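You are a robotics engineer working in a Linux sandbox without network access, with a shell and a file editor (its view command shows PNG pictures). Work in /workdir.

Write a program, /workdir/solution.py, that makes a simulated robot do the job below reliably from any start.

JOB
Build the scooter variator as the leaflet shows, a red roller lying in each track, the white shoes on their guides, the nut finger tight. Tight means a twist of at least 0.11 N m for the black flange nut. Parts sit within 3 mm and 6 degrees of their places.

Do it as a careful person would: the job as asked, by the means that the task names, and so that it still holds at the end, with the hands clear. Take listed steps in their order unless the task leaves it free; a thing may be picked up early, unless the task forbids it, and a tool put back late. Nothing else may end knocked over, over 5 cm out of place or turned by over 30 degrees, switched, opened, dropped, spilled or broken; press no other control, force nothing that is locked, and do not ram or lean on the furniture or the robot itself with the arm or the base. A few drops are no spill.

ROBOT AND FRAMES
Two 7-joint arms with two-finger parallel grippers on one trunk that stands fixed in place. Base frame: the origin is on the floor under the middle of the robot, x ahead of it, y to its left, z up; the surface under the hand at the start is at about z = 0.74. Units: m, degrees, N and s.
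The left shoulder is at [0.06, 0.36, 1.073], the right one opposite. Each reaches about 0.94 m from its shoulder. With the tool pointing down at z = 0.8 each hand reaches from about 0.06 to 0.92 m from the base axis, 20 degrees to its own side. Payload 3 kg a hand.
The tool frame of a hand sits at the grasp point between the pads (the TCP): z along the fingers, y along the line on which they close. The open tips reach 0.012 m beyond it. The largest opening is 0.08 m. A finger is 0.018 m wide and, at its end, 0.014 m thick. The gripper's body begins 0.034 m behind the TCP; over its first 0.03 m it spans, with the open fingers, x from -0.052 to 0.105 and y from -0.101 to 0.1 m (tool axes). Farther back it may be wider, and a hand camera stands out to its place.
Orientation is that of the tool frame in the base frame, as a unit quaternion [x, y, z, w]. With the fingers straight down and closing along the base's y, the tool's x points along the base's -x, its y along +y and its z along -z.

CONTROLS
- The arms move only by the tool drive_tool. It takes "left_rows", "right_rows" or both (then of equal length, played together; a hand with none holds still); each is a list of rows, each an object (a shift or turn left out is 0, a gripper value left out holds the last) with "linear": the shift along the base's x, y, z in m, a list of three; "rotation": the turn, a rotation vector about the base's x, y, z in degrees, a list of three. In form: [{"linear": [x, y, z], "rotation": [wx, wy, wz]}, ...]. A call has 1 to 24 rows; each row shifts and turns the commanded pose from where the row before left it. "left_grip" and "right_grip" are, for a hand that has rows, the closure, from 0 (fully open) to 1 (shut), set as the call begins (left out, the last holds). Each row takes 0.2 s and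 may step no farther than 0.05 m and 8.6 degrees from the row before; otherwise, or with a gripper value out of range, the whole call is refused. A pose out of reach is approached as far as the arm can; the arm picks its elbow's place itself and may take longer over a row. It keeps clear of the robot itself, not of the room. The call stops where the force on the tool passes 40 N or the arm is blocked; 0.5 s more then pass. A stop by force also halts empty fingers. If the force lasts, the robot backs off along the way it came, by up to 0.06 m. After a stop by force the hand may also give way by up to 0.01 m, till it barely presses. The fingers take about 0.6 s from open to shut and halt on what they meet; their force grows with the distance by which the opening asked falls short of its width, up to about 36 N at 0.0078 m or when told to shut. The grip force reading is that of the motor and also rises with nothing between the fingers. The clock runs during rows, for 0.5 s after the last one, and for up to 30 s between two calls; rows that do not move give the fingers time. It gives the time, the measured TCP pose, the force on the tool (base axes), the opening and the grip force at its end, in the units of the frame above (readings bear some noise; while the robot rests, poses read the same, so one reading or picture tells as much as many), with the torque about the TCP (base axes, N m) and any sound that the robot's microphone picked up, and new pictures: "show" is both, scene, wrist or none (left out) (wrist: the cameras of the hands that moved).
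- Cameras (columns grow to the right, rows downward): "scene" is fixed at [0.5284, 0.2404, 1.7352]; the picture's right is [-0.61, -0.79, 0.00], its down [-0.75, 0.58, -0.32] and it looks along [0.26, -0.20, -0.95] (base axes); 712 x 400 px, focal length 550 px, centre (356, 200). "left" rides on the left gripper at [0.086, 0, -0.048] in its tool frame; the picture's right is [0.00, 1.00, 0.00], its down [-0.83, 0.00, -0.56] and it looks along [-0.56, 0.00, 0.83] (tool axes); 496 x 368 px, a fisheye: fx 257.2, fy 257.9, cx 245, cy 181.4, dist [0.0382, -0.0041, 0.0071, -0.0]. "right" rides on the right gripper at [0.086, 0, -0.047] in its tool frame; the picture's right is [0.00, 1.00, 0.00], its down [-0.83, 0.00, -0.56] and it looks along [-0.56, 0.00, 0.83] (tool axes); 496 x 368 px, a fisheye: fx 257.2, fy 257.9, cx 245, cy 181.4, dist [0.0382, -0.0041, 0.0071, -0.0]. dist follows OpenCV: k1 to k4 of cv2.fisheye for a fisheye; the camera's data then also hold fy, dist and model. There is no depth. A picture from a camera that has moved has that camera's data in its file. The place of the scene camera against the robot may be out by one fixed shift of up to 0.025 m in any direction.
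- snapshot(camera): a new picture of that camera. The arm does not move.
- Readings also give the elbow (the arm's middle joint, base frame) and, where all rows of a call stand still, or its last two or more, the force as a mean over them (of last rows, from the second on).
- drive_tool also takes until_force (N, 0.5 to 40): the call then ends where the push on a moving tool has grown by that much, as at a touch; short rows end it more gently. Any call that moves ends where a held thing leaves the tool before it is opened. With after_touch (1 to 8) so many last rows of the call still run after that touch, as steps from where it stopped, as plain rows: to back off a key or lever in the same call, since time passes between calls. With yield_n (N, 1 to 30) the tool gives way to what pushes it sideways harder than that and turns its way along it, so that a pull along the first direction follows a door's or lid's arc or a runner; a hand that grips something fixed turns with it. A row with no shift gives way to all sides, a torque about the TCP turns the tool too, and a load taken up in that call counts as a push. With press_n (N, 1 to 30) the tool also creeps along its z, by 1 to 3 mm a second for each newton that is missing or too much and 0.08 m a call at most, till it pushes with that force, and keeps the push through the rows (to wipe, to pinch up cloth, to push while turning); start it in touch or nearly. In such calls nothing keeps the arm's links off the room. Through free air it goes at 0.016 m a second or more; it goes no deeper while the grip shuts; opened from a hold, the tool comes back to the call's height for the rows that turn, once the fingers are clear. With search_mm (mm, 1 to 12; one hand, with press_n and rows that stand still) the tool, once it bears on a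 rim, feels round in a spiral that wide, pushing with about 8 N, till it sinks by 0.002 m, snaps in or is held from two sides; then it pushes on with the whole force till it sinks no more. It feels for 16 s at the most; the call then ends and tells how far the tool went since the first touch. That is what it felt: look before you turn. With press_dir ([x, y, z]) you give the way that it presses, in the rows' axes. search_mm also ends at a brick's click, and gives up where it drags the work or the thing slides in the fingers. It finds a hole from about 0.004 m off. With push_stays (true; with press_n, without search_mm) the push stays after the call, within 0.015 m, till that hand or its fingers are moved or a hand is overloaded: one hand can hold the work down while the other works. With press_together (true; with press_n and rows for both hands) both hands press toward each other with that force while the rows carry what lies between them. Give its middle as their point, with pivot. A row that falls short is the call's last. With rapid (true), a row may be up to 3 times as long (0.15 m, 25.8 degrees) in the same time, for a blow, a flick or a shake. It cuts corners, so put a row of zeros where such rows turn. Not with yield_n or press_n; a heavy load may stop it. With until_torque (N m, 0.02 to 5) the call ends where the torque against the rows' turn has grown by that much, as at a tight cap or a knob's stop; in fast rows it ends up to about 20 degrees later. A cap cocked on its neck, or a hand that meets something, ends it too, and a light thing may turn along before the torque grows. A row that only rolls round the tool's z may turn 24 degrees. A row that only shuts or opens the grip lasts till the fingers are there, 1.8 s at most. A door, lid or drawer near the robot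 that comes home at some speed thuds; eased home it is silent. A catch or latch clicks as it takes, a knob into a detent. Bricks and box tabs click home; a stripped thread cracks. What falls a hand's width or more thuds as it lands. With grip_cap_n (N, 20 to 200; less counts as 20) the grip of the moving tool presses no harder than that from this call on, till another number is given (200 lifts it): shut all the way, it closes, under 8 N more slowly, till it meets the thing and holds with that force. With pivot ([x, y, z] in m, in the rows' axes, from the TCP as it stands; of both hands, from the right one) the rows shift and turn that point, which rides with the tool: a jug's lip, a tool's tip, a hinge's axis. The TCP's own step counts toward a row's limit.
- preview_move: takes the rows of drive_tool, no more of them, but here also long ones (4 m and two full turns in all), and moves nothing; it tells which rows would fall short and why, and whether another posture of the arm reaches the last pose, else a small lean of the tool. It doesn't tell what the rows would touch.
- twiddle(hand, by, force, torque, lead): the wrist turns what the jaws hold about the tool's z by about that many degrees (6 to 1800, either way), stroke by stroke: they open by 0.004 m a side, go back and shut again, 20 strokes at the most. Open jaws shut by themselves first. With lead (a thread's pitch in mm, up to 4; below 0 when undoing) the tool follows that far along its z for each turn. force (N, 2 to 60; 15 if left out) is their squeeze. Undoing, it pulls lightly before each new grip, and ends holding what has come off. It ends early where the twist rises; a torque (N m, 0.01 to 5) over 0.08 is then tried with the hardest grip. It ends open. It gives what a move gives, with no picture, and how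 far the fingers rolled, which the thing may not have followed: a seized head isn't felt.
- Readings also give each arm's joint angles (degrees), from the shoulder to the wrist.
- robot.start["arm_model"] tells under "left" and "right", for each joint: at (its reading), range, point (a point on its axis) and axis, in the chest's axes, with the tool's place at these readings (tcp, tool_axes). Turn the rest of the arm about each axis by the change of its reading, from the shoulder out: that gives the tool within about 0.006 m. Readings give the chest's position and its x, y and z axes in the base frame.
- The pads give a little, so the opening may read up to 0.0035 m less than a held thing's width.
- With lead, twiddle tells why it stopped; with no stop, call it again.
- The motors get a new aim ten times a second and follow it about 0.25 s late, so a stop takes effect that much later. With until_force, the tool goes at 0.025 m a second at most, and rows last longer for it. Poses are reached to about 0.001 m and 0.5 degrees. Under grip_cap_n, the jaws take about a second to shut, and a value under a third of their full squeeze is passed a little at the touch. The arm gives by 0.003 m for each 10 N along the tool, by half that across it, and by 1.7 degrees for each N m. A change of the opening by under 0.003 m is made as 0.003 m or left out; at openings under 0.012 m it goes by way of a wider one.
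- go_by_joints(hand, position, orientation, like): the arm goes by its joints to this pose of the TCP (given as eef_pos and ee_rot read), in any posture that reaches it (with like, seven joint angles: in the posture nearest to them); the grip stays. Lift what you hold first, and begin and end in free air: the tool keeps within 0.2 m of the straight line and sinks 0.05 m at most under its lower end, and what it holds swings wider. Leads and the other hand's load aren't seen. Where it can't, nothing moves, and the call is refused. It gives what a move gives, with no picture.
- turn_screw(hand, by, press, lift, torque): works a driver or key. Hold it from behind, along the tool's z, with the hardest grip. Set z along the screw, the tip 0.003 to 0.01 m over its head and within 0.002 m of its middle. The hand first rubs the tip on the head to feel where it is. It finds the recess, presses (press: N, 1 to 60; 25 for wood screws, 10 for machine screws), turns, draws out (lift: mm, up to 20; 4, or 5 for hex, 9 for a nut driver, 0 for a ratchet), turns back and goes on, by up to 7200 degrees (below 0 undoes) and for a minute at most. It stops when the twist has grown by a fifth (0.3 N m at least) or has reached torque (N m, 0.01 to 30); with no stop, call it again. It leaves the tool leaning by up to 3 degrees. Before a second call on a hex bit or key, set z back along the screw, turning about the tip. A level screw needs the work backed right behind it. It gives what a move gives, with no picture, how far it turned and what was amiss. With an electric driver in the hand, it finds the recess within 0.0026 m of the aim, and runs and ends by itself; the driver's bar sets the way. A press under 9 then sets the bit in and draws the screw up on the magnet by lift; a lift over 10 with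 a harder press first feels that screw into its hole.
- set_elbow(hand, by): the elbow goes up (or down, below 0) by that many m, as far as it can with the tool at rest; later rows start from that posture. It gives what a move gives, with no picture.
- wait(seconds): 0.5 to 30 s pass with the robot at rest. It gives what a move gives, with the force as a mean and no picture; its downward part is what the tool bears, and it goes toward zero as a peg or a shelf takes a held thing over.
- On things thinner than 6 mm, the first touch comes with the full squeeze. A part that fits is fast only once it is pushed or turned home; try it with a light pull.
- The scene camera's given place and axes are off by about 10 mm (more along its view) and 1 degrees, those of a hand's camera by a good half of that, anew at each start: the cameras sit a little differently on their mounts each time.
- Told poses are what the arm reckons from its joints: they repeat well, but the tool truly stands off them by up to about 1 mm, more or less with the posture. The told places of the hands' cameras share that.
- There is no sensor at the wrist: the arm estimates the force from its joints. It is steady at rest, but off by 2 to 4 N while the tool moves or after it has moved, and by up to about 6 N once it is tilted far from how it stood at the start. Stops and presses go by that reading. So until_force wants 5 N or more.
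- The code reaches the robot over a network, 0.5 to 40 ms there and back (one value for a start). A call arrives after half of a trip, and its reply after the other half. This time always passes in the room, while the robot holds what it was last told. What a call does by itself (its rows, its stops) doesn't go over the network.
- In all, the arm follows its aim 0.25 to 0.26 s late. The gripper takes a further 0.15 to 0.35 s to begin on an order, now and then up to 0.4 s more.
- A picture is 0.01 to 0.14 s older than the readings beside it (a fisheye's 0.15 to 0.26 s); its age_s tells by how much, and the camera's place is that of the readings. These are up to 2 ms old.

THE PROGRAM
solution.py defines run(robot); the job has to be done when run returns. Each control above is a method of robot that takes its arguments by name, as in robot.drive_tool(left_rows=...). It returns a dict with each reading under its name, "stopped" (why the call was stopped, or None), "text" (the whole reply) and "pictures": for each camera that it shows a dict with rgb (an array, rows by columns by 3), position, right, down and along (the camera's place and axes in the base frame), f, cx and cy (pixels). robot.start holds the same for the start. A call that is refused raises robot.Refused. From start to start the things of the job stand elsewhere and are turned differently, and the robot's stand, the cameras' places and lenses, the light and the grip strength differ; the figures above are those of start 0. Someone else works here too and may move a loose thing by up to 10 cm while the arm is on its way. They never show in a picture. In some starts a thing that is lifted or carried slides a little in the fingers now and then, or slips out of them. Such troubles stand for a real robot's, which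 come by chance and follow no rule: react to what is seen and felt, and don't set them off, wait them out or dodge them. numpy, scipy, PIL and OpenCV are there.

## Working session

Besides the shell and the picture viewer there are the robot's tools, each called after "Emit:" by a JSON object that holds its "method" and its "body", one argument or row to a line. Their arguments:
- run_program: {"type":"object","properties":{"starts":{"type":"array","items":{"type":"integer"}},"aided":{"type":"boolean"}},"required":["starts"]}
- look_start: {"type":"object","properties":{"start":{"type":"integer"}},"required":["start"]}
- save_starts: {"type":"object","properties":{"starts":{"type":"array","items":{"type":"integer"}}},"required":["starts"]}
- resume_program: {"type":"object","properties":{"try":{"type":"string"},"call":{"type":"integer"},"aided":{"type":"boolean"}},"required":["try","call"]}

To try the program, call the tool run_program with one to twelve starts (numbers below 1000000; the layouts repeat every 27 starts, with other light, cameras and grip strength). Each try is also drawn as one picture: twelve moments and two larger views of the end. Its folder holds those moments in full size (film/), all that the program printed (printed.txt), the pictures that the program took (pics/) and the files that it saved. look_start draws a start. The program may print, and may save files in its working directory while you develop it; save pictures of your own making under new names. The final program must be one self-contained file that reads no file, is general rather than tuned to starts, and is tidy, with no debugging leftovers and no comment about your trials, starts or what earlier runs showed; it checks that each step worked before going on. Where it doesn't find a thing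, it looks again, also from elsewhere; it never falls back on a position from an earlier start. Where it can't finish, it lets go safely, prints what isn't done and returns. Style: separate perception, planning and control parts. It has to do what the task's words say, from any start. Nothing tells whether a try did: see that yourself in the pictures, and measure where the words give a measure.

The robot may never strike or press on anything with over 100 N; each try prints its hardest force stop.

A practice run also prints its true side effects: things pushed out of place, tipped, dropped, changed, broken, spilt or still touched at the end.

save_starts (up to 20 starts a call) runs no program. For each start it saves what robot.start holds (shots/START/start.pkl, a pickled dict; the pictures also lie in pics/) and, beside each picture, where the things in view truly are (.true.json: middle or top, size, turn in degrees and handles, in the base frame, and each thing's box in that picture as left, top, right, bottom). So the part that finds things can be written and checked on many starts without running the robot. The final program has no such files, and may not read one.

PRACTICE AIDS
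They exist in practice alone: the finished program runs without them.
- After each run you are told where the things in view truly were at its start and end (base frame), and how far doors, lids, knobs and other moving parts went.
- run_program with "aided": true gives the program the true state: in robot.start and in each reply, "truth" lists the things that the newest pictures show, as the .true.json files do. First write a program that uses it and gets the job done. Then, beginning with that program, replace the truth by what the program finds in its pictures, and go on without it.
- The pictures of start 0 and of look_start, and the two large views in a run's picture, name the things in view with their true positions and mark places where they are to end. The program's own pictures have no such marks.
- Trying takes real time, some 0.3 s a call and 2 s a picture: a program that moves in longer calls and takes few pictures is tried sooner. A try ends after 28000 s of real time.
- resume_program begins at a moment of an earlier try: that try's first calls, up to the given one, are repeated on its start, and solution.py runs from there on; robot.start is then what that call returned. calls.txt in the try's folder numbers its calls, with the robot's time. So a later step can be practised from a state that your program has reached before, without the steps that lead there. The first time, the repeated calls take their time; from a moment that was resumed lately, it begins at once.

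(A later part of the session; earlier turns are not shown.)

```bash
cd /workdir; cat src/f_control.py src/g_task.py
```

```text
# ======================================================================================
# Control: one hand
# ======================================================================================


class Setback(Exception):
    """A step didn't work this time."""


class Hand:
    """Moves one arm, works its fingers and takes its camera's pictures.

    While it holds a part, grasp is the way it took it and held the part's pose in the tool frame."""

    SPAN = 80.0
    STILL = {"linear": [0, 0, 0]}

    def __init__(self, robot, side):
        self.robot, self.side, self.reply = robot, side, robot.start
        self.reach = Reach(side, 1000 * np.array(robot.start["chest position"]))
        self.told_mount = invert(self.pose) @ Picture(robot.start["pictures"][side]).told
        self.mount = self.wood = None
        self.grasp = self.held = self.held_width = None

    def _read(self, name):
        return np.array(self.reply[f"{self.side}_{name}"], float)

    @property
    def pose(self):
        return pose(1000 * self._read("eef_pos"), Rotation.from_quat(self._read("ee_rot")).as_matrix())

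    @property
    def opening(self):
        return 1000 * float(self._read("gripper_width"))

    @property
    def points(self):
        """Points on the hand and on what it holds, in the tool frame."""
        own = hand_points(round(self.opening))
        return np.vstack([own, apply(self.held, self.grasp.kind.shape.points)]) if self.grasp else own

    def _call(self, control, **arguments):
        try:
            self.reply = control(**arguments)
        except self.robot.Refused as refusal:
            raise Setback(f"the robot refused a move ({refusal})") from refusal
        return self.reply["stopped"] or ""

    def drive(self, rows, opening=None, **options):
        """One call of the drive; returns why it stopped short, if it did."""
        if opening is not None:
            options[f"{self.side}_grip"] = float(np.clip(1 - opening / self.SPAN, 0, 1))
        stopped = self._call(self.robot.drive_tool, **{f"{self.side}_rows": rows}, **options)
        if self.grasp and (self.opening < self.held_width - 3 or "left the tool" in stopped):
            name, self.grasp = self.grasp.kind.name, None
            raise Setback(f"the {name} slipped out of the fingers")
        return stopped

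    def rows(self, frames, stride):
        rows, here = [], self.pose
        for frame in frames:
            if np.linalg.norm(frame - here) > 1e-6:
                for there in self.reach.way(here, frame, stride):
                    rows.append({"linear": ((there[:3, 3] - here[:3, 3]) / 1000).tolist(),
                                 "rotation": turn_vector(there[:3, :3] @ here[:3, :3].T).tolist()})
                    here = there
        return rows + [self.STILL]

    def move(self, *frames, opening=None):
        """Goes through free air by way of these poses; gently, with a part in hand."""
        for left in (frames, frames[-1:], frames[-1:]):
            rows = self.rows(left, 20 if self.grasp else 40)
            for first in range(0, len(rows), 24):
                if self.drive(rows[first:first + 24], opening):
                    raise Setback(f"the {self.side} hand was stopped on its way")
            short = np.linalg.norm(self.pose[:3, 3] - frames[-1][:3, 3])
            if short < 4:
                return
        if short > 8:
            raise Setback(f"the {self.side} hand fell short of its aim")

    def rise(self, height):
        self.move(shifted(self.pose, height * UP))

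    def hold_at(self, frame, within=0.6):
        """Goes to a pose nearby and trims what the arm is off by."""
        for _ in range(2):
            if np.linalg.norm(self.pose[:3, 3] - frame[:3, 3]) < within and np.linalg.norm(
                    turn_vector(self.pose[:3, :3] @ frame[:3, :3].T)) < 0.6:
                break
            self.move(frame)

    def feel(self, frame, force=8, stride=5):
        """Goes slowly to a pose; returns whether it got there without a touch."""
        stride = max(stride, np.linalg.norm(frame[:3, 3] - self.pose[:3, 3]) / 20)
        rows = self.rows([frame], stride)
        return not any(self.drive(rows[first:first + 24], until_force=force) for first in range(0, len(rows), 24))

    def search(self, width, force=10):
        """Presses the held part down, feeling round for the way in."""
        self.drive([self.STILL] * 2, press_n=force, search_mm=width, press_dir=[0, 0, -1])

    def set_opening(self, opening):
        self.grasp = None
        self.drive([self.STILL] * 3, opening)

    def grip(self, grasp, held, slack):
        """Shuts the fingers on a part; the opening tells whether they have it."""
        self.drive([self.STILL] * 4, 0)
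        if abs(self.opening + 0.9 - grasp.width) > slack:
            raise Setback(f"the fingers missed the {grasp.kind.name}")
        self.grasp, self.held, self.held_width = grasp, held, min(self.opening, grasp.width)

    def look(self):
        self.drive([self.STILL], show="wrist")
        data = self.reply["pictures"][self.side]
        return Shot(data, Picture(data).told @ invert(self.told_mount), self.opening, self.mount, self.wood)

    def twiddle(self, torque, lead):
        """Runs what is between the fingers down its thread until it turns that hard, and lets it go."""
        self.grasp = None
        for _ in range(4):
            stopped = self._call(self.robot.twiddle, hand=self.side, by=1800, force=20, torque=torque, lead=lead)
            if "torque asked" in stopped or "too hard" in stopped:
                break

    def wrench(self, by, squeeze):
        """Grips the flats between the fingers and turns them clockwise; returns whether they stood
        so fast that they pried the fingers apart."""
        self.drive([self.STILL] * 7, 0, grip_cap_n=squeeze)
        shut = self.opening
        for _ in range(by // 15):
            self.drive([{"rotation": [0, 0, -2.5]}] * 6 + [self.STILL] * 2)
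            if self.opening > shut + 0.7:
                break
        pried = self.opening - shut
        self.drive([self.STILL] * 3, shut + 12, grip_cap_n=200)
        return pried > 0.7

# ======================================================================================
# The job
# ======================================================================================

BENCH_LEVEL = 740.0
THREAD_PITCH, NUT_TORQUE, NUT_SQUEEZE = 1.25, 0.3, 30
STEPS = ([Seat(SLEEVE)], [Seat(ROLLER, yaw) for yaw in TRACKS], [Seat(PLATE)],
         [Seat(SHOE, yaw) for yaw in GUIDES], [Seat(NUT)])


class Job:
    """Builds the variator step by step, checking each step before the next."""

    ATTEMPTS = 10

    def __init__(self, robot):
        self.robot = robot
        self.fitter, self.helper = Hand(robot, "left"), Hand(robot, "right")
        self.busy = self.fitter
        self.bench = self.planner = None
        self.steps = list(STEPS)
        self.posts, self.reference = [], []

    # ---- getting about ----

    def park(self, hand):
        shoulder = hand.reach.shoulder
        goal = tool(shoulder + (440, np.sign(shoulder[1]) * 60, -70), 0)
        if np.linalg.norm(hand.pose - goal) > 5:
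            hand.move(shifted(hand.pose, max(0, BENCH_LEVEL + 170 - hand.pose[2, 3]) * UP), goal)

    def make_way_for(self, hand):
        self.park(self.helper if hand is self.fitter else self.fitter)
        self.busy = hand

    def travel(self, hand, goal, opening=None):
        self.make_way_for(hand)
        hand.move(*Room(self.bench).route(hand.reach, hand.pose, goal, hand.points), opening=opening)

    # ---- looking ----

    def look(self, hand):
        shot = hand.look()
        return shot.among(self.bench.bodies() + ([(hand.grasp.kind.shape, shot.hand @ hand.held)] if hand.grasp else []))

    def fixture_in(self, shot):
        """The fixture's pose as this shot shows it, which takes in the arm's own error there."""
        fixture = self.bench.fixture
        return refine([shot], self.bench.shape, fixture, fixture @ pose((0, 0, 50)), [1, 1, 0.7, 0.15, 0.15, 0.3])

    def trued(self, shot):
        """The shot with its pose corrected, so that it shows the fixture where that is known to be."""
        shot.hand = self.bench.fixture @ invert(self.fixture_in(shot)) @ shot.hand
        return shot

    def view_from(self, post):
        """A shot of the variator from one of the posts, which are the same every time."""
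        self.travel(self.fitter, post, Hand.SPAN)
        return self.trued(self.look(self.fitter))

    def overviews(self):
        """Pictures of the whole bench: those of the start, then new ones from other places."""
        for name in ("left", "right", "scene"):
            yield Picture(self.robot.start["pictures"][name])
        for ahead, hand in itertools.product((560, 640), (self.fitter, self.helper)):
            self.make_way_for(hand)
            hand.move(tool((ahead, 0.4 * hand.reach.shoulder[1], BENCH_LEVEL + 280), 180, 25, 0))
            yield hand.look()

    def calibrate(self, hand, fixture, views):
        self.make_way_for(hand)
        shots = []
        for offset, yaw, tilt, toward, opening in views:
            hand.move(tool(fixture[:3, 3] + offset, yaw, tilt, toward), opening=opening)
            shots.append(hand.look())
        hand.mount, base, pulley, score = calibrate(shots, fixture)
        if score < 0.5:
            raise Setback("the pulley can't be made out")
        hand.wood = wood_chroma(shots, base)
        return base, pulley

    def find_fixture(self):
        """Finds the fixture, and by looking at it from all sides, how each camera sits on its hand."""
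        for picture in self.overviews():
            rough = find_base(picture, picture.told, np.array([650, 0, BENCH_LEVEL]), 450)
            if rough is None:
                continue
            try:
                rough, _ = self.calibrate(self.helper, rough, [
                    ((-35, -20, 140), 10, 13, 30, 80), ((-35, -20, 140), 100, 15, 30, 20),
                    ((-25, -10, 130), 160, 17, 30, 48), ((-15, -5, 120), 210, 30, 30, 80)])
                base, pulley = self.calibrate(self.fitter, rough, [
                    ((-10, 2, 120), 80, 0, 0, 80), ((-10, 2, 120), -10, 0, 0, 48), ((-10, 2, 120), -100, 0, 0, 80),
                    ((-10, 2, 120), -190, 0, 0, 20), ((-20, 8, 120), -200, 30, -20, 80)])
                return Bench(pose(pulley[:3, 3], spin(bearing(pulley[:3, 0]))), base)
            except Setback as setback:
                print(f"Setback: {setback}.")
        raise Setback("the fixture is not to be found")

    def survey(self):
        centre = self.bench.fixture[:3, 3]
        for hand, offset, tilt, toward in ((self.fitter, (-45, 260, 170), 30, 0), (self.fitter, (-165, 140, 170), 20, 0),
                                           (self.helper, (-65, -140, 150), 30, 20), (self.helper, (-35, -310, 150), 30, 0),
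                                           (self.helper, (-125, -260, 210), 25, 0)):
            self.make_way_for(hand)
            high = shifted(hand.pose, max(0, centre[2] + 150 - hand.pose[2, 3]) * UP)
            hand.move(high, tool(centre + offset, 180 + toward, tilt, toward), opening=Hand.SPAN)
            shot = self.look(hand)
            self.bench.map_wood(shot)
            self.bench.find_racks(shot)
            self.bench.observe(shot.among(self.bench.bodies()))

    def inspect(self, place, distance):
        """Takes in a shot of a place from above, by whichever hand gets there more easily."""
        target = place * (1, 1, 0) + self.bench.level * UP
        cost, frame, hand = min(((*self.planner.viewpoint(hand.reach, hand.pose, hand.mount, target, distance), hand)
                                 for hand in (self.fitter, self.helper)), key=lambda view: view[0])
        if cost < NEVER:
            self.travel(hand, frame, Hand.SPAN)
            self.bench.observe(self.look(hand))

    def lookouts(self, kind):
        """(place, distance) for each look in a search: at the parts that this kind may have been taken
        for, then all over the bench, nearest places first, and once more with less taken for granted."""
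        centre, last = self.bench.fixture[:3, 3], self.busy.pose[:3, 3]
        places = sorted((centre + (x, y, 0) for x in (-140, 90) for y in (-440, -280, -120, 0, 120, 280)),
                        key=lambda place: gap(place, last))
        for distance in (260, 190):
            for part in sorted(self.bench.parts, key=lambda part: part.score):
                if part.kind.tint == kind.tint and part.score < CLEAR_MATCH:
                    yield part.middle, 150
            yield from ((place, distance) for place in places)
            self.bench.upset.add(kind)
            for part in self.bench.parts:
                part.score = min(part.score, FAIR_MATCH)

    def choose(self, seat):
        """The next move toward filling a seat. Searches the bench for as long as there is none."""
        for lookout in self.lookouts(seat.kind):
            move = self.planner.next_move([part for part in self.bench.of_kind(seat.kind) if self.planner.tries(part) < 3], seat)
            if move is not None:
                return move
            self.inspect(*lookout)
        move = self.planner.next_move(self.bench.of_kind(seat.kind), seat)
        if move is None:
            raise Setback(f"no {seat.kind.name} is to be seen within reach")
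        return move

    # ---- taking up and setting down ----

    def locate(self, hand, part, grasp):
        """Comes up to a part and measures it from two distances; None if it isn't as it was known.
        A part on the fixture has just been measured from the posts."""
        self.travel(hand, backed(grasp.pose, 105), grasp.opening)
        if self.bench.is_on_fixture(part.middle):
            return part
        far = self.look(hand)
        hand.move(backed(grasp.pose, 42))
        near = self.look(hand)
        seen = self.bench.identify([far, near], near.pixels(part.anchor), self.bench.loose_kinds(part.kind.tint))
        self.bench.parts.remove(part)
        if seen is None:
            self.planner.letdowns.append(grasp.pose)
            self.bench.observe(far)
        else:
            seen.score = 1.0
            self.bench.add(seen)
        self.bench.observe(near)
        same = seen in self.bench.parts and (seen.kind, seen.rest) == (part.kind, part.rest)
        return seen if same and np.linalg.norm(seen.middle - part.middle) < 7 else None

    def pick(self, hand, part, grasp, slack):
        """Takes hold of a part, its width within slack of what is meant.
        Returns False, and leaves it alone, if it has to be taken another way."""
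        part = self.locate(hand, part, grasp)
        if part is None:
            return False
        grasp.aim_at(part)
        if Room(self.bench, part).headroom(grasp.pose, hand_points(grasp.opening)) < -2.5:
            return False
        self.planner.letdowns.append(grasp.pose)
        hand.move(backed(grasp.pose, 24))
        if not hand.feel(grasp.pose) and np.linalg.norm(hand.pose[:3, 3] - grasp.pose[:3, 3]) > 2.5:
            raise Setback(f"the fingers met something at the {part.kind.name}")
        hand.hold_at(grasp.pose, 1.0)
        held = grasp.held.copy()
        held[[0, 2], 3] = (invert(hand.pose) @ grasp.pose @ held)[[0, 2], 3]
        hand.grip(grasp, held, slack)
        self.planner.letdowns.pop()
        self.bench.take(part)
        return True

    def put_down(self, hand, frame, part):
        self.travel(hand, shifted(frame, 16 * UP))
        spare = apply(frame, hand_points(round(hand.opening)))[:, 2].min() - self.bench.level
        hand.feel(shifted(frame, -min(4, spare - 1) * UP), 6, 2.5)
        hand.set_opening(hand.opening + 12)
        self.bench.add(part)
        hand.move(backed(hand.pose, 30))

    def fetch(self, seat):
        """Gets a part for this seat into the fitting hand, by way of a nearer place if need be."""
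        for _ in range(10):
            reach, part, grasp, landing = self.choose(seat)
            hand = self.fitter if reach is self.fitter.reach else self.helper
            if not self.pick(hand, part, grasp, 1.6 if landing is None else 7):
                continue
            if landing is None:
                self.measure_held(lifted=False)
                return hand.rise(18)
            hand.rise(18)
            self.put_down(hand, *landing)
        raise Setback(f"the {seat.kind.name} didn't come within reach")

    # ---- fitting ----

    def measure_held(self, lifted):
        """Measures how the part sits in the fitting hand; returns the shot."""
        hand = self.fitter
        shot = self.look(hand)
        held, score = in_hand(shot, hand.grasp.kind, hand.held, lifted)
        if hand.grasp.kind is ROLLER:
            return shot
        if score > FAIR_MATCH:
            hand.held = held
        elif score > 0 and lifted:
            raise Setback(f"the {hand.grasp.kind.name} has shifted in the fingers")
        return shot

    def sight(self):
        """Measures how the part sits in the fingers now; returns the fixture's pose as seen with it."""
        return self.fixture_in(self.measure_held(lifted=True))

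    def approach(self, seat):
        """Brings the held part over its seat; returns the seat's turn that it is aimed at, and the fixture."""
        hand, fixture = self.fitter, self.bench.fixture
        for looked in (False, True, True, True):
            cost, equal = self.planner.seating(Room(self.bench), seat, hand.held)
            if cost == NEVER:
                break
            frame = seat.tool_pose(fixture, equal, hand.held, seat.entry + 20)
            if looked and np.linalg.norm(turn_vector(frame @ invert(hand.pose))) < 16:
                return equal, fixture
            self.travel(hand, frame)
            fixture = self.sight()
        raise Setback(f"the {seat.kind.name} sits badly in the fingers")

    def press_down(self, frame, slack):
        """Lowers the held part to a tool pose, feeling for the way where it catches; returns whether it got there."""
        hand = self.fitter
        for searching in (False, True, False, True, False):
            if searching:
                hand.search(2)
                frame = pose((*hand.pose[:2, 3], frame[2, 3]), frame[:3, :3])
            else:
                hand.feel(frame, 7)
            if hand.pose[2, 3] < frame[2, 3] + slack:
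                return True
        return False

    def lower(self, seat, equal, fixture):
        """Lowers the held part into its seat, with a look before each narrow; returns whether it got there."""
        hand = self.fitter
        for height in seat.narrows:
            if not self.press_down(seat.tool_pose(fixture, equal, hand.held, height + 6), 2):
                return False
            fixture = self.sight()
            hand.hold_at(seat.tool_pose(fixture, equal, hand.held, height + 3))
        return self.press_down(seat.tool_pose(fixture, equal, hand.held, seat.depth), seat.slack)

    def draw_back(self):
        """Lets go of a part in the variator, and looks at it from there."""
        hand = self.fitter
        hand.set_opening(hand.opening + 6)
        hand.rise(45)
        hand.set_opening(50)
        return self.trued(self.look(hand))

    def insert(self, seat):
        hand = self.fitter
        for _ in range(3):
            equal, fixture = self.approach(seat)
            if self.lower(seat, equal, fixture):
                break
            hand.feel(shifted(hand.pose, (seat.entry + 20) * UP), 20)
        else:
            raise Setback(f"the {seat.kind.name} doesn't go in")
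        if seat.kind is NUT:
            hand.twiddle(NUT_TORQUE, THREAD_PITCH)
        self.bench.seated.append(seat)
        if self.evidence(seat, [self.draw_back()]) < SURE_MATCH:
            self.verify([seat])

    def tighten(self, seat):
        """Turns the nut until it sits low on its thread and stands fast against the fingers."""
        hand = self.fitter
        for _ in range(6):
            nut = on_shaft([self.view_from(self.posts[1])], self.bench.fixture)
            if nut.score < FAIR_MATCH:
                break
            grasp = self.planner.on_flats(nut)
            hand.move(shifted(grasp.pose, (hand.pose[2, 3] - grasp.pose[2, 3]) * UP), backed(grasp.pose, 20),
                      opening=grasp.opening)
            hand.feel(grasp.pose)
            tight = seat.holds(invert(self.bench.fixture) @ nut.pose) and hand.wrench(90, NUT_SQUEEZE)
            if not tight:
                hand.twiddle(NUT_TORQUE, THREAD_PITCH)
            hand.rise(40)
            if tight:
                return
        raise Setback("the nut doesn't come tight")

    # ---- checking ----

    def evidence(self, seat, shots):
        """How clearly the shots show a part that sits right in a seat, or the nut on its thread."""
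        if seat.kind is NUT:
            return on_shaft(shots, self.bench.fixture).score
        part = on_seat(shots, seat.kind, self.bench.fixture @ seat.pose)
        return part.score * seat.holds(invert(self.bench.fixture) @ part.pose)

    def review(self, seats):
        """Looks at the variator from above and from the side, and notes which of these seats are filled."""
        shots = [self.view_from(post) for post in self.posts]
        filled = [seat for seat in seats
                  if self.evidence(seat, shots) > (FAIR_MATCH if seat in self.bench.seated else SURE_MATCH)]
        self.bench.seated = [seat for seat in self.bench.seated if seat not in seats] + filled
        return shots

    def verify(self, seats):
        shots = self.review(seats)
        if self.unfilled(seats):
            raise Setback(f"a {seats[0].kind.name} doesn't sit right")
        return shots

    def unfilled(self, seats):
        return [seat for seat in seats if self.bench is None or seat not in self.bench.seated]

    # ---- the whole ----

    def prepare(self):
        self.bench = self.find_fixture()
        self.planner = Planner(self.bench, self.fitter.reach, self.helper.reach)
        hand, middle = self.fitter, apply(self.bench.fixture, PLATE_TOP * UP)
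        self.survey()
        self.posts = [self.planner.viewpoint(hand.reach, tool(middle, -90), hand.mount, middle, *view)[1]
                      for view in ((160, 0), (125, CAMERA_SLANT))]
        self.reference = self.review([])

    def let_go(self):
        """Sets down what the busy hand holds, and draws it back."""
        hand = self.busy
        if hand.grasp:
            hand.rise(max(0, self.bench.level + 110 - hand.pose[2, 3]))
            part = Part(hand.grasp.kind, hand.pose @ hand.held)
            seat = STEPS[KINDS.index(part.kind)][0]
            plan = self.planner.landing(Room(self.bench), part, seat, [(0, hand.reach, hand.grasp, hand.held)])
            if plan is None:
                raise Setback(f"there is no room to set the {part.kind.name} down")
            return self.put_down(hand, *plan[2:])
        hand.set_opening(min(max(hand.opening + 6, 24), Hand.SPAN))
        hand.move(backed(hand.pose, 30))

    def recover(self, seats):
        """After a setback: frees the hand, and looks at how things lie where it happened."""
        place = self.busy.pose[:3, 3]
        self.bench.upset.add(seats[0].kind)
        self.let_go()
        self.inspect(place, 230)
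        self.bench.compare(self.review(seats), self.reference, seats[0].kind)

    def complete(self, seats):
        """Does one step of the leaflet."""
        for attempt in range(self.ATTEMPTS + len(seats)):
            try:
                if attempt:
                    self.recover(seats)
                for seat in self.unfilled(seats):
                    self.fetch(seat)
                    self.insert(seat)
                if seats[0].kind is NUT:
                    self.tighten(seats[0])
                self.reference = self.verify(seats)
                self.bench.parts = [part for part in self.bench.parts if part.kind is not seats[0].kind]
                return
            except Setback as setback:
                print(f"Setback: {setback}.")
        raise Setback(f"the {seats[0].kind.name} step keeps going wrong")

    def stand_clear(self):
        """Leaves both hands empty and away from the work, as far as that can be done."""
        actions = [self.let_go] if self.busy.opening < Hand.SPAN - 5 else []
        for action in actions + [functools.partial(self.park, hand) for hand in (self.busy, self.fitter, self.helper)]:
            try:
                action()
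            except Setback as setback:
                print(f"Setback: {setback}.")

    def run(self):
        try:
            self.prepare()
            while self.steps:
                self.complete(self.steps[0])
                self.steps.pop(0)
            print("The variator is built and its nut is tight.")
        except Setback as setback:
            left = [f"{seats[0].kind.name} ({len(self.unfilled(seats))} of {len(seats)} not in place)" for seats in self.steps]
            print(f"Giving up, as {setback}. Not done: {', '.join(left)}, tightening the nut.")
        finally:
            self.stand_clear()


def run(robot):
    Job(robot).run()
```

```bash
cd /workdir; cat src/a_geometry.py src/b_models.py
```

```text
"""Builds the scooter variator: sleeve, six rollers, ramp plate, three guide shoes, flange nut.

The right hand brings far parts within reach of the left hand, which does the assembly.
Lengths are in mm, angles in degrees, forces in N; a pose is a 4 x 4 matrix.
"""
import copy
import functools
import itertools

import cv2
import numpy as np
from numpy.lib.stride_tricks import sliding_window_view
from scipy.spatial.transform import Rotation

# ======================================================================================
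# Geometry
# ======================================================================================

UP = np.array([0.0, 0.0, 1.0])


def pose(position=(0, 0, 0), rotation=None):
    result = np.eye(4)
    result[:3, 3] = position
    if rotation is not None:
        result[:3, :3] = rotation
    return result


def turn(vector):
    """Rotation matrix of a rotation vector."""
    return cv2.Rodrigues(np.radians(np.asarray(vector, float)))[0]


def turn_vector(rotation):
    return Rotation.from_matrix(rotation[:3, :3]).as_rotvec(degrees=True)


def spin(yaw):
    return turn([0, 0, yaw])


def heading(yaw):
    return spin(yaw)[:, 0]


def bearing(vector):
    vector = np.asarray(vector)
    return np.degrees(np.arctan2(vector[..., 1], vector[..., 0]))


def wrap(angle, period=360):
    return (angle + period / 2) % period - period / 2


def angle_between(a, b):
    return np.degrees(np.arctan2(np.linalg.norm(np.cross(a, b)), np.dot(a, b)))


def turn_onto(a, b):
    """The shortest rotation that takes direction a to direction b."""
    axis = np.cross(a, b)
    return turn(axis / (np.linalg.norm(axis) + 1e-12) * angle_between(a, b))


def invert(frame):
    return pose(-frame[:3, 3] @ frame[:3, :3], frame[:3, :3].T)


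def apply(frame, points):
    """Points carried into a frame, or into each of a stack of frames."""
    origin = frame[:3, 3] if frame.ndim == 2 else frame[..., None, :3, 3]
    return np.asarray(points, float) @ np.swapaxes(frame[..., :3, :3], -1, -2) + origin


def shifted(frame, offset):
    result = frame.copy()
    result[..., :3, 3] += offset
    return result


def nudged(frame, step):
    """The frame shifted by step[:3] and turned about its own origin by step[3:], in outer axes."""
    return pose(frame[:3, 3] + step[:3], turn(step[3:6]) @ frame[:3, :3])


def gap(a, b):
    """Level distance between two points."""
    return float(np.hypot(a[0] - b[0], a[1] - b[1]))


def lattice(xs, ys, zs):
    return np.array(list(itertools.product(xs, ys, zs)), float)


class Shape:
    """A rigid body: points along its edges, and the boxes and tubes that hide what lies behind.
    solids holds (corner points, colour class) for each of these, a wide ring in pieces."""

    def __init__(self, tint="grey", shiny=False):
        self.tint, self.shiny = tint, shiny
        self.points = np.zeros((0, 3))
        self.tangents = np.zeros((0, 3))
        self.boxes, self.tubes, self.outlines, self.solids = [], [], [], []

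    def add(self, points, tangents):
        self.points = np.vstack([self.points, points])
        self.tangents = np.vstack([self.tangents, tangents])

    def line(self, start, end, count, yaw=0):
        start, end = spin(yaw) @ start, spin(yaw) @ end
        along = (np.arange(count)[:, None] + 1) / (count + 1)
        self.add(start + (end - start) * along, np.tile((end - start) / np.linalg.norm(end - start), (count, 1)))

    def loop(self, corners, z, count):
        for a, b in zip(corners, corners[1:] + corners[:1]):
            self.line((*a, z), (*b, z), count)

    def arc(self, radius, z, count, first=0, last=360):
        a = np.radians(first + (last - first) * (np.arange(count) + 0.5) / count)
        self.add(np.c_[radius * np.cos(a), radius * np.sin(a), np.full(count, z)],
                 np.c_[-np.sin(a), np.cos(a), np.zeros(count)])

    def box(self, a, b, yaw=0, tint=None):
        self.boxes.append((np.minimum(a, b), np.maximum(a, b), spin(yaw)))
        self.solids.append((lattice(*zip(a, b)) @ spin(yaw).T, tint or self.tint))

    def tube(self, inner, outer, bottom, top, outline=0):
        self.tubes.append((inner, outer, bottom, top))
        if outline:
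            self.outlines.append((outer, np.linspace(bottom, top, outline + 2)[1:-1]))
        ring = np.array([lattice((inner, outer), [0], (bottom, top)) @ spin(yaw).T for yaw in range(0, 361, 15)])
        pieces = [ring[k:k + 2] for k in range(len(ring) - 1)] if inner > 20 else [ring]
        self.solids += [(piece.reshape(-1, 3), self.tint) for piece in pieces]

    def edges(self, eye, up):
        """Edge points and their tangents, with the outlines of round sides as seen from eye.
        A shiny side that lies level shows best where it mirrors the horizon."""
        points, tangents = [self.points], [self.tangents]
        for (radius, heights), side in itertools.product(self.outlines, (-1, 1)):
            lines = [(bearing(eye) + side * np.degrees(np.arccos(min(1.0, radius / (gap(eye, (0, 0)) + 1e-9)))), heights)]
            if self.shiny and abs(up[2]) < 0.5:
                lines.append((bearing(up) + wrap(bearing(eye) - bearing(up)) / 2 + side * 45,
                              np.linspace(heights[0], heights[-1], 4 * len(heights))))
            for yaw, along in lines:
                points.append(radius * heading(yaw) + along[:, None] * UP)
                tangents.append(np.tile(UP, (len(along), 1)))
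        return np.vstack(points), np.vstack(tangents)

    def hides(self, points, eye, skin=0.25):
        rays = eye - points + 1e-7
        rays /= np.linalg.norm(rays, axis=1, keepdims=True)
        hidden = np.zeros(len(points), bool)
        for low, high, axes in self.boxes:
            origin, ray = points @ axes, rays @ axes + 1e-12
            a, b = (low - origin) / ray, (high - origin) / ray
            hidden |= np.maximum(a, b).min(1) - np.maximum(np.minimum(a, b).max(1), 0) > skin
        level = (rays[:, :2] ** 2).sum(1)
        closest = -(points[:, :2] * rays[:, :2]).sum(1) / level
        for inner, outer, bottom, top in self.tubes:
            a, b = (bottom - points[:, 2]) / rays[:, 2], (top - points[:, 2]) / rays[:, 2]
            enter, leave = np.maximum(np.minimum(a, b), 0), np.maximum(a, b)
            inside = []
            for radius in (outer - 0.02, inner):
                half = np.sqrt(np.maximum(closest ** 2 - ((points[:, :2] ** 2).sum(1) - radius ** 2) / level, 0))
                inside.append(np.maximum(np.minimum(closest + half, leave) - np.maximum(closest - half, enter), 0))
            hidden |= inside[0] - inside[1] > skin
        return hidden


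# ======================================================================================
# Models of the fixture, the parts and the fingers
# ======================================================================================

TRACKS = (30, 90, 150, 210, 270, 330)
GUIDES = (0, 120, 240)
BASE_HALF, BASE_TOP, RACK_TOP = 69.9, 10.0, 8.0
WALL_TOP, RIM_TOP, PLATE_TOP, GUIDE_TOP, SHAFT_TOP = 41.7, 48.9, 57.0, 65.8, 82.0
FINGER_TIP = 12.0


def base_shape():
    shape = Shape()
    corners = [(BASE_HALF * a, BASE_HALF * b) for a, b in ((1, 1), (-1, 1), (-1, -1), (1, -1))]
    shape.loop(corners, BASE_TOP, 16)
    shape.loop(corners, 0.5, 16)
    shape.box((-BASE_HALF, -BASE_HALF, 0), (BASE_HALF, BASE_HALF, BASE_TOP))
    shape.tube(47.55, 51.45, 20, RIM_TOP)
    shape.tube(0, 52, 15, 25)
    shape.arc(51.45, RIM_TOP, 70)
    shape.arc(47.55, RIM_TOP, 70)
    shape.tube(0, 7.5, 20, SHAFT_TOP - 3)
    return shape


def pulley_shape():
    shape = Shape()
    shape.tube(47.55, 51.45, 20, RIM_TOP)
    shape.arc(51.45, RIM_TOP, 70)
    shape.arc(47.55, RIM_TOP, 70)
    shape.tube(12.9, 16.9, 20, 45.1)
    shape.arc(16.9, 45.1, 30)
    shape.arc(12.9, 45.1, 30)
    shape.tube(0, 7.5, 43, 62, outline=4)
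    shape.tube(0, 5.9, 62, SHAFT_TOP, outline=6)
    shape.arc(5.7, SHAFT_TOP, 12)
    for yaw, side in itertools.product(TRACKS, (-1, 1)):
        for y in (8.8, 10.6):
            shape.line((18, side * y, WALL_TOP), (46, side * y, WALL_TOP), 5, yaw)
        shape.box((15, side * 8.8, 20), (46, side * 10.6, WALL_TOP), yaw)
    for yaw in GUIDES:
        shape.box((40, -2, 20), (51, 2, GUIDE_TOP), yaw)
        for y in (-2, 2):
            shape.line((40, y, GUIDE_TOP), (51, y, GUIDE_TOP), 4, yaw)
            for x in (40, 51):
                shape.line((x, y, RIM_TOP), (x, y, GUIDE_TOP), 5, yaw)
    return shape


def fixture_shape(base_yaw):
    """Pulley and base as one, in the pulley's frame."""
    shape = pulley_shape()
    for yaw, z in itertools.product(base_yaw + np.arange(0, 360, 90), (0.5, BASE_TOP)):
        shape.line((BASE_HALF, -BASE_HALF, z), (BASE_HALF, BASE_HALF, z), 16, yaw)
    shape.box((-BASE_HALF, -BASE_HALF, 0), (BASE_HALF, BASE_HALF, BASE_TOP), base_yaw, "blue")
    for yaw in base_yaw + np.arange(0, 360, 90):
        shape.box((50, 50, 0), (66, 66, BASE_TOP + 7), yaw)
    shape.tube(0, 52, 15, 25)
    return shape


def rack_shape():
    """A wooden strip, bolted down at both ends, with ridges between which the rollers lie."""
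    shape = Shape("wood")
    shape.box((-88, -14, 0), (88, 14, RACK_TOP))
    for yaw in (0, 180):
        shape.line((-88, 14, RACK_TOP), (88, 14, RACK_TOP), 30, yaw)
        shape.line((88, -14, RACK_TOP), (88, 14, RACK_TOP), 12, yaw)
        shape.box((74, -6, 0), (86, 6, RACK_TOP + 5), yaw, "grey")
        for x in (9.5, 40.5, 59.5):
            shape.box((x - 1.5, -14, 0), (x + 1.5, 14, RACK_TOP + 3.5), yaw)
            for edge in (x - 1.5, x + 1.5):
                shape.line((edge, -14, RACK_TOP + 3.5), (edge, 14, RACK_TOP + 3.5), 4, yaw)
    return shape


def sleeve_shape():
    shape = Shape(shiny=True)
    shape.tube(7.9, 11.9, -20.6, 20.6, outline=6)
    for z in (-20.6, 20.6):
        shape.arc(11.9, z, 28)
        shape.arc(7.9, z, 24)
    return shape


def roller_shape():
    shape = Shape("red")
    shape.tube(0, 8.95, -6.85, 6.85, outline=7)
    for z in (-6.85, 6.85):
        shape.arc(8.95, z, 24)
        shape.arc(5.5, z, 8)
    return shape


def plate_shape():
    shape = Shape("gold")
    for yaw in GUIDES:
        for z in (0, 3):
            shape.arc(46, z, 22, yaw + 9, yaw + 111)
            shape.line((34.1, -6.3, z), (34.1, 6.3, z), 5, yaw)
            for y in (-6.3, 6.3):
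                shape.line((34.1, y, z), (45.5, y, z), 5, yaw)
        for y in (-1, 1):
            shape.box((30, 6.3 * y, 0), (44, 14 * y, 3), yaw)
        for k in range(7):
            shape.box((20, -6.3, 0), (45.5, 6.3, 3), yaw + 18 + 14 * k)
    shape.tube(7.8, 34.1, 0, 3)
    shape.tube(7.8, 11.9, 3, 15, outline=4)
    shape.arc(11.9, 15, 20)
    shape.arc(7.8, 15, 20)
    shape.arc(11.9, 3, 20)
    return shape


def shoe_shape():
    shape = Shape()
    shape.loop([(8, 9), (-8, 9), (-8, -9), (8, -9), (8, -2.4), (-0.6, -2.4), (-0.6, 2.4), (8, 2.4)], 17.8, 5)
    for y in (-1, 1):
        shape.box((-8, 2.4 * y, 6.7), (8, 9 * y, 17.8))
        shape.box((-5.5, 2.4 * y, 0), (8, 5.7 * y, 6.7))
        shape.line((8, 2.4 * y, 0), (8, 2.4 * y, 17.8), 6)
        shape.line((-8, 9 * y, 6.7), (8, 9 * y, 6.7), 5)
        shape.line((-5.5, 5.7 * y, 0), (8, 5.7 * y, 0), 3)
        for x in (-8, 8):
            shape.line((x, 9 * y, 6.7), (x, 9 * y, 17.8), 4)
        for x in (-5.5, 8):
            shape.line((x, 5.7 * y, 0), (x, 5.7 * y, 6.7), 2)
    shape.line((-8, -9, 6.7), (-8, 9, 6.7), 5)
    shape.line((-5.5, -5.7, 0), (-5.5, 5.7, 0), 3)
    shape.box((-8, -9, 6.7), (-0.6, 9, 17.8))
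    shape.box((-5.5, -5.7, 0), (-0.6, 5.7, 6.7))
    return shape


def nut_shape():
    """The corners of the hexagon lie on the x axis, so that two flats face along y."""
    shape = Shape()
    corners = [tuple(9.76 * heading(yaw)[:2]) for yaw in range(0, 360, 60)]
    shape.loop(corners, 12.9, 5)
    shape.loop(corners, 1.8, 3)
    for corner in corners:
        shape.line((*corner, 1.8), (*corner, 12.9), 3)
    for yaw in (0, 60, 120):
        shape.box((-4.88, -8.45, 1), (4.88, 8.45, 12.9), yaw)
    shape.tube(0, 11.9, 0, 1.8)
    shape.arc(6.2, 12.9, 20)
    shape.arc(11.9, 1.8, 20)
    shape.arc(11.9, 0, 24)
    shape.arc(6.2, 0, 16)
    return shape


def pad_shape(opening):
    """The edges of both finger pads that the hand's own camera sees, in the tool frame."""
    shape = Shape()
    front, back, half = 10.2, -5.35, 8.5
    for side in (-1, 1):
        def corner(x, y, z):
            return x, side * (opening / 2 + y), z
        shape.line(corner(half, 1, front), corner(half, 9.4, front), 7)
        shape.line(corner(half, 9.4, front), corner(half, 9.5, back), 10)
        shape.line(corner(half, 8, back), corner(-half, 8, back), 6)
        shape.line(corner(-half, 1, back), corner(-half, 9, back), 6)
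        shape.line(corner(half, 14.35, front), corner(half, 14.45, back), 6)
    return shape


def finger_shape(opening):
    """Boxes that enclose both fingers, in the tool frame."""
    shape = Shape("hand")
    for side in (-1, 1):
        for x, inner, outer, back, front in ((9.5, -0.4, 16, -6, 12.8), (10.5, 7, 24, -16, -5), (12, 12, 31, -45, -14)):
            shape.box((-x, side * (opening / 2 + inner), back), (x, side * (opening / 2 + outer), front))
    return shape


class Kind:
    """A kind of part, of which the variator takes count pieces.

    middle is the height of its middle in its own frame, radius its largest level radius,
    period its symmetry about its own z (0: round, and alike at both ends).
    rests lists how it can lie on a level top, the usual way first: (turn vector, height of its
    origin, symmetry of the heading); basin is the lean from which it safely drops onto one of them.
    pinches lists how it can be held, the way for fitting first: (closing directions, width, height
    of the point between the pads)."""

    def __init__(self, name, count, shape, middle, radius, period, basin, rests, pinches):
        self.name, self.count, self.shape, self.tint = name, count, shape, shape.tint
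        self.middle, self.radius, self.period, self.basin = middle * UP, radius, period, basin
        self.rests = [(pose((0, 0, height), turn(vector)), symmetry) for vector, height, symmetry in rests]
        self.pinches = pinches

    def equal(self, yaw, flipped=False):
        """The nearest turn, in the part's own frame, that leaves it looking the same."""
        step = self.period or 1
        return pose(rotation=spin(step * round(yaw / step)) @ turn((180 * (flipped and not self.period), 0, 0)))

    def quarter_turns(self, rest):
        """How often a part that lies this way has to be turned over to lie the usual way."""
        return round(angle_between(self.rests[rest][0][2, :3], self.rests[0][0][2, :3]) / 90)


BASE, PULLEY, RACK = base_shape(), pulley_shape(), rack_shape()
RADIAL, AXIAL = [heading(yaw) for yaw in range(0, 360, 10)], [UP, -UP]
SLEEVE = Kind("sleeve", 1, sleeve_shape(), 0, 12, 0, 8,
              [((0, 0, 0), 21, 0), ((0, 90, 0), 12, 180)], [(RADIAL, 24, 0), (AXIAL, 42, 0)])
ROLLER = Kind("roller", 6, roller_shape(), 0, 11.5, 0, 18,
              [((90, 0, 0), 9, 180), ((0, 0, 0), 7, 0)], [(AXIAL, 14, 0), (RADIAL, 18, 0)])
PLATE = Kind("ramp plate", 1, plate_shape(), 3, 46, 120, 12, [((0, 0, 0), 0, 120)], [(RADIAL, 24, 12.5)])
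SHOE = Kind("shoe", 3, shoe_shape(), 10, 12, 360, 8,
            [((0, 0, 0), 0, 360), ((180, 0, 0), 17.8, 360), ((0, 90, 0), 8, 360), ((0, -90, 0), 8, 360),
             ((90, 0, 0), 9, 360), ((-90, 0, 0), 9, 360)],
            [(RADIAL[9::18], 18, 11), (RADIAL[::18], 16, 11), (AXIAL, 18, 8.9)])
NUT = Kind("nut", 1, nut_shape(), 6, 12, 60, 36,
           [((0, 0, 0), 0, 60), ((180, 0, 0), 12.9, 60), ((107.3, 0, 0), 11.9, 360)],
           [(RADIAL[3::6], 17, 11), (RADIAL, 24, 1), (AXIAL, 13, 6.5)])
KINDS = (SLEEVE, ROLLER, PLATE, SHOE, NUT)
```

```bash
cd /workdir; cat src/c_vision.py
```

```text
# ======================================================================================
# Perception: cameras and the fitting of shapes to pictures
# ======================================================================================

FIXED = 0.01


class Picture:
    """One picture with its lens. 'told' is the camera pose that the robot reports."""

    def __init__(self, data):
        self.rgb = np.ascontiguousarray(data["rgb"])
        self.image = cv2.GaussianBlur(self.rgb.astype(np.float32), (0, 0), 0.6)
        self.focal = np.array([data["f"], data.get("fy", data["f"])], float)
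        self.centre = np.array([data["cx"], data["cy"]], float)
        self.dist = np.array(data["dist"], float) if data.get("model") == "fisheye" else None
        axes = np.array([data["right"], data["down"], data["along"]], float).T
        self.told = pose(np.array(data["position"]) * 1000, Rotation.from_matrix(axes).as_matrix())
        self._field = None

    def _stretch(self, angle):
        return 1 + sum(k * angle ** (2 * i + 2) for i, k in enumerate(self.dist))

    def project(self, points):
        """Pixels of points given in the camera frame."""
        if self.dist is None:
            scale = 1 / np.maximum(points[..., 2], 1e-6)
        else:
            radius = np.hypot(points[..., 0], points[..., 1]) + 1e-9
            angle = np.arctan2(radius, points[..., 2])
            scale = angle * self._stretch(np.minimum(angle, 1.4)) / radius
        return points[..., :2] * scale[..., None] * self.focal + self.centre

    def rays(self, pixels):
        """Directions, in the camera frame, of pixels."""
        flat = (np.asarray(pixels, float) - self.centre) / self.focal
        radius = np.linalg.norm(flat, axis=-1, keepdims=True) + 1e-9
        angle = np.arctan(radius)
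        if self.dist is not None:
            for _ in range(8):
                angle = radius / self._stretch(angle)
        return np.concatenate([flat / radius * np.sin(angle), np.cos(angle)], -1)

    def inside(self, pixels, margin=5):
        return np.all((pixels > margin) & (pixels < np.array(self.rgb.shape[1::-1]) - 1 - margin), -1)

    def from_above(self, camera, centre, half, step):
        """The picture laid onto the level plane through centre, and each cell's place."""
        ticks = np.arange(-half, half + step, step)
        places = np.stack([*np.meshgrid(centre[0] + ticks, centre[1] + ticks, indexing="ij"),
                           np.full((len(ticks),) * 2, centre[2])], -1)
        pixels = self.project(apply(invert(camera), places)).astype(np.float32)
        return cv2.remap(self.image, pixels[..., 0], pixels[..., 1], cv2.INTER_LINEAR), places

    def edge_field(self):
        """Per pixel, the edge direction as a doubled angle; length 1 on a clear edge, 0 off it."""
        if self._field is None:
            image = cv2.GaussianBlur(np.sqrt(self.image + 6) * 20, (0, 0), 0.6)
            gx, gy = (cv2.Sobel(image, cv2.CV_32F, *order, scale=1 / 8) for order in ((1, 0), (0, 1)))
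            xx, yy, xy = (cv2.GaussianBlur(a.mean(-1), (0, 0), 0.6) for a in (gx * gx, gy * gy, gx * gy))
            floor = 4 + 2 * np.median(xx + yy)
            self._field = np.stack([xx - yy, 2 * xy], -1) / (xx + yy + floor)[..., None]
        return self._field

    def nearest_edges(self, pixels, normals, reach):
        """Offset along each normal to the likeliest edge within reach, and how far to trust it."""
        steps = np.arange(-reach - 1.5, reach + 1.51, 0.5)
        across = normals[:, ::-1] * [-1, 1]
        profile = 0
        for side in (-1, 0, 1):
            grid = ((pixels + side * across)[:, None] + steps[:, None] * normals[:, None]).astype(np.float32)
            profile += cv2.remap(self.image, grid[..., 0], grid[..., 1], cv2.INTER_CUBIC,
                                 borderMode=cv2.BORDER_REPLICATE) / 3
        slope = np.sqrt(((profile[:, 2:] - profile[:, :-2]) ** 2).mean(-1))
        before, here, after, steps = slope[:, :-2], slope[:, 1:-1], slope[:, 2:], steps[2:-2]
        merit = ((here >= before) & (here > after)) * np.sqrt(here) * np.exp(-0.5 * (steps / (0.6 * reach)) ** 2)
        best = np.arange(len(pixels)), merit.argmax(1)
        bend = np.minimum(before[best] - 2 * here[best] + after[best], -1e-6)
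        trust = (merit[best] > 0) * np.clip((here[best] - 2) / 6, 0, 1)
        return (trust > 0) * (steps[best[1]] + 0.25 * (before[best] - after[best]) / bend), trust


class Shot(Picture):
    """A hand camera's picture, with the hand's pose and opening, the camera's place on the hand
    and the colour in which it shows the bench."""

    def __init__(self, data, hand, opening, mount=None, wood=None):
        super().__init__(data)
        self.hand, self.opening, self.wood = hand, opening, wood
        self.mount = invert(hand) @ self.told if mount is None else mount
        self.blockers = [(finger_shape(opening), hand)]
        self._red = None

    @property
    def camera(self):
        return self.hand @ self.mount

    def among(self, bodies):
        """The same shot, known to have these posed shapes in view besides the fingers."""
        shot = copy.copy(self)
        shot.blockers, shot._red = self.blockers[:1] + bodies, None
        return shot

    def within(self, mask):
        """The same shot, with its edges counting only in and next to a mask."""
        shot = self.among(self.blockers[1:])
        shot._field = self.edge_field() * cv2.dilate(mask.astype(np.uint8), np.ones((7, 7)))[..., None]
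        return shot

    def for_kind(self, kind):
        """The shot as it shows this kind of part best: for a red one, blind to grey and to wood."""
        if kind.tint != "red":
            return self
        if self._red is None:
            self._red = copy.copy(self)
            self._red.image = np.clip(self.image @ np.float32([[1.6] * 3, [-3.0] * 3, [1.4] * 3]) + 70, 0, 400)
            self._red._field = None
        return self._red

    def pixels(self, points):
        return self.project(apply(invert(self.camera), points))

    def sharpness(self, point):
        """Pixels to the mm at a point."""
        return self.focal[0] / np.linalg.norm(point - self.camera[:3, 3])

    def on_plane(self, pixels, origin, normal=UP):
        eye, rays = self.camera[:3, 3], self.rays(pixels) @ self.camera[:3, :3].T
        return eye + rays * (((origin - eye) @ normal) / (rays @ normal))[..., None]

    def sees(self, points, own=None):
        """Which of these points lie in the picture with nothing known, but their own shape, in front of them."""
        clear = self.inside(self.pixels(points))
        for shape, frame in self.blockers:
            if shape is not own:
                back = invert(frame)
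                clear &= ~shape.hides(apply(back, points), apply(back, self.camera[:3, 3]))
        return clear

    def trace(self, shape, local):
        """The visible edge points of a shape posed in the camera frame, their pixels and normals."""
        eye = invert(local)[:3, 3]
        points, tangents = shape.edges(eye, (self.camera @ local)[2, :3])
        keep = ~shape.hides(points, eye)
        if shape.boxes or shape.tubes:
            keep &= self.sees(apply(self.camera @ local, points), shape)
        points, tangents = points[keep], tangents[keep]
        pixels = self.project(apply(local, points))
        along = self.project(apply(local, points + tangents)) - pixels
        return points, pixels, along[:, ::-1] * [-1, 1] / (np.linalg.norm(along, axis=1, keepdims=True) + 1e-9)

    def match(self, shape, frame, span=0):
        """How well the shape's edges agree with the picture (0 to 1), at the best shift within
        span pixels, and that shift; None if too little of the shape is in view."""
        _, pixels, normals = self.trace(shape, invert(self.camera) @ frame)
        if len(pixels) < 0.2 * len(shape.points):
            return None, np.zeros(2)
        field = cv2.copyMakeBorder(self.edge_field(), span, span, span, span, cv2.BORDER_CONSTANT)
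        columns, rows = np.rint(np.clip(pixels, 0, np.array(self.rgb.shape[1::-1]) - 1)).astype(int).T
        windows = sliding_window_view(field, (2 * span + 1, 2 * span + 1), axis=(0, 1))[rows, columns]
        doubled = np.c_[normals[:, 0] ** 2 - normals[:, 1] ** 2, 2 * normals[:, 0] * normals[:, 1]]
        scores = np.tensordot(doubled.astype(np.float32), windows, 2) / len(pixels)
        row, column = np.unravel_index(scores.argmax(), scores.shape)
        return float(scores.max()), np.array([column - span, row - span], float)


def align(sights, sigma, reaches, start=None):
    """Least-squares fit of shapes to the edges in pictures.

    sights holds (shot, shape, place), where place(x) is the shape's pose in the camera frame.
    x is drawn toward 0 by its prior spread sigma; reaches are the search widths, in pixels."""
    sigma = np.asarray(sigma, float)
    u = np.zeros(len(sigma)) if start is None else start / sigma
    for reach in reaches:
        slopes, misses, trusts = [np.zeros((0, len(u)))], [np.zeros(0)], [np.zeros(0)]
        for shot, shape, place in sights:
            points, pixels, normals = shot.trace(shape, place(u * sigma))
            if len(points) == 0:
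                continue
            offsets, trust = shot.nearest_edges(pixels, normals, reach)
            moved = [shot.project(apply(place((u + step) * sigma), points)) for step in 1e-3 * np.eye(len(u))]
            slopes.append(((np.array(moved) - pixels) * normals).sum(-1).T * 1e3)
            misses.append(offsets)
            trusts.append(trust)
        slope, miss, trust = np.vstack(slopes), np.concatenate(misses), np.concatenate(trusts)
        step = np.zeros(len(u))
        for k in range(12):
            weight = trust / (1 + ((slope @ step - miss) / max(0.6, 0.5 * reach * 0.8 ** k)) ** 2) ** 2
            step = np.linalg.solve(slope.T @ (slope * weight[:, None]) + np.eye(len(u)), slope.T @ (weight * miss) - u)
        u = u + step
    return u * sigma


def refine(shots, shape, frame, axes, sigma, reaches=(3, 2, 1.5)):
    """The pose of a shape fitted to the shots; sigma is its freedom along and about the given axes."""
    local = invert(axes) @ frame
    sights = [(shot, shape, lambda x, view=invert(shot.camera) @ axes: view @ nudged(np.eye(4), x) @ local)
              for shot in shots]
    return axes @ nudged(np.eye(4), align(sights, sigma, reaches)) @ local


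def scan(shot, shape, frames, span, anchor=(0, 0, 0), normal=UP):
    """Each pose slid within its plane to where it suits the shot best: (score, pose), best first."""
    found = []
    for frame in frames:
        score, shift = shot.match(shape, frame, span)
        if score is not None:
            point = apply(frame, anchor)
            found.append((score, shifted(frame, shot.on_plane(shot.pixels(point) + shift, point, normal) - point)))
    return sorted(found, key=lambda item: -item[0])


# ======================================================================================
# Perception: the fixture and the calibration of the hand cameras
# ======================================================================================


def is_blue(image):
    red, green, blue = np.moveaxis(image, -1, 0)
    return (blue > 1.45 * red + 6) & (blue > 1.1 * green)


def find_base(picture, camera, centre, half):
    """Rough pose of the blue base, found as a square of its size; None if there is none."""
    step = 2.0
    image, places = picture.from_above(camera, centre + BASE_TOP * UP, half, step)
    count, labels, stats, _ = cv2.connectedComponentsWithStats(
        cv2.morphologyEx(is_blue(image).astype(np.uint8), cv2.MORPH_CLOSE, np.ones((3, 3))))
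    for label in sorted(range(1, count), key=lambda k: -stats[k, cv2.CC_STAT_AREA])[:4]:
        middle, sides, yaw = cv2.minAreaRect(places[labels == label][:, :2].astype(np.float32))
        if max(abs(side - 2 * BASE_HALF) for side in sides) < 22:
            return pose((*middle, centre[2]), spin(wrap(yaw, 90)))
    return None


def mount_from_pads(shots):
    """The camera's place on the hand, as far as the fingers in its pictures tell it."""
    pads = [pad_shape(shot.opening) for shot in shots]
    nominal, best = shots[0].mount, (-1.0, None)
    for depth in np.arange(-12, 12.1, 2):
        guess = nominal @ pose((0, 0, depth))
        tip = apply(invert(guess), (8, 0, 4))
        shifts, scores = [], []
        for shot, shape in zip(shots, pads):
            score, shift = shot.match(shape, shot.camera @ invert(guess), 40)
            scores.append(score)
            shifts.append(shift)
        if np.mean(scores) > best[0]:
            seen = shots[0].rays(shots[0].project(tip) + np.median(shifts, 0)) * np.linalg.norm(tip)
            best = np.mean(scores), guess @ pose(tip - seen)
    sights = [(shot, shape, lambda x: invert(nudged(best[1], x))) for shot, shape in zip(shots, pads)]
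    return nudged(best[1], align(sights, [4, 4, 4, 0.5, 0.5, 0.5], (4, 3, 2, 1.5)))


def calibrate(shots, fixture):
    """From shots of the bare fixture: the camera's place on the hand, the poses of the base and
    of the pulley, and how well they fit.

    Each shot may stand a little off the pose that the arm reports for it."""
    mount = mount_from_pads(shots)
    for shot in shots:
        shot.mount = mount
    seen = [found[0][1] for found in (scan(shot, BASE, [fixture], 25, (0, 0, 25)) for shot in shots) if found]
    fixture = pose(np.median([frame[:3, 3] for frame in seen], 0), fixture[:3, :3])
    sigma = [3, 3, 3, 1, 1, 1] + [4, 4, 3, 0.15, 0.15, 3] + [0.25, 0.25, 0.25, 0.06, 0.06, 0.06] * len(shots)

    def fit(frames, reaches, start=None):
        sights = [(shot, pad_shape(shot.opening), lambda x: invert(nudged(mount, x))) for shot in shots]
        for (k, shot), (shape, frame) in itertools.product(enumerate(shots), frames):
            sights.append((shot, shape, lambda x, k=k, hand=shot.hand, frame=frame:
                           invert(nudged(hand, x[12 + 6 * k:]) @ nudged(mount, x)) @ nudged(fixture, x[6:]) @ frame))
        return align(sights, sigma, reaches, start)

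    x = fit([(BASE, np.eye(4))], (7, 5, 3, 2))
    for shot in shots:
        shot.mount = nudged(mount, x)
    turns = [pose(rotation=spin(yaw)) for yaw in range(-60, 60, 2)]
    on_base = max(turns, key=lambda t: sum(shot.match(PULLEY, nudged(fixture, x[6:]) @ t, 1)[0] or 0 for shot in shots))
    pulley = nudged(fixture, x[6:]) @ on_base
    pulley = refine(shots, PULLEY, pulley, pulley, [FIXED] * 5 + [2])
    on_base = pose(rotation=spin(bearing((invert(nudged(fixture, x[6:])) @ pulley)[:3, 0])))
    x = fit([(BASE, np.eye(4)), (PULLEY, on_base)], (2, 1.5), x)
    mount, base = nudged(mount, x), nudged(fixture, x[6:])
    for shot in shots:
        shot.mount = mount
    score = np.mean([shot.match(PULLEY, base @ on_base, 2)[0] or 0 for shot in shots])
    return mount, base, base @ on_base, score
```

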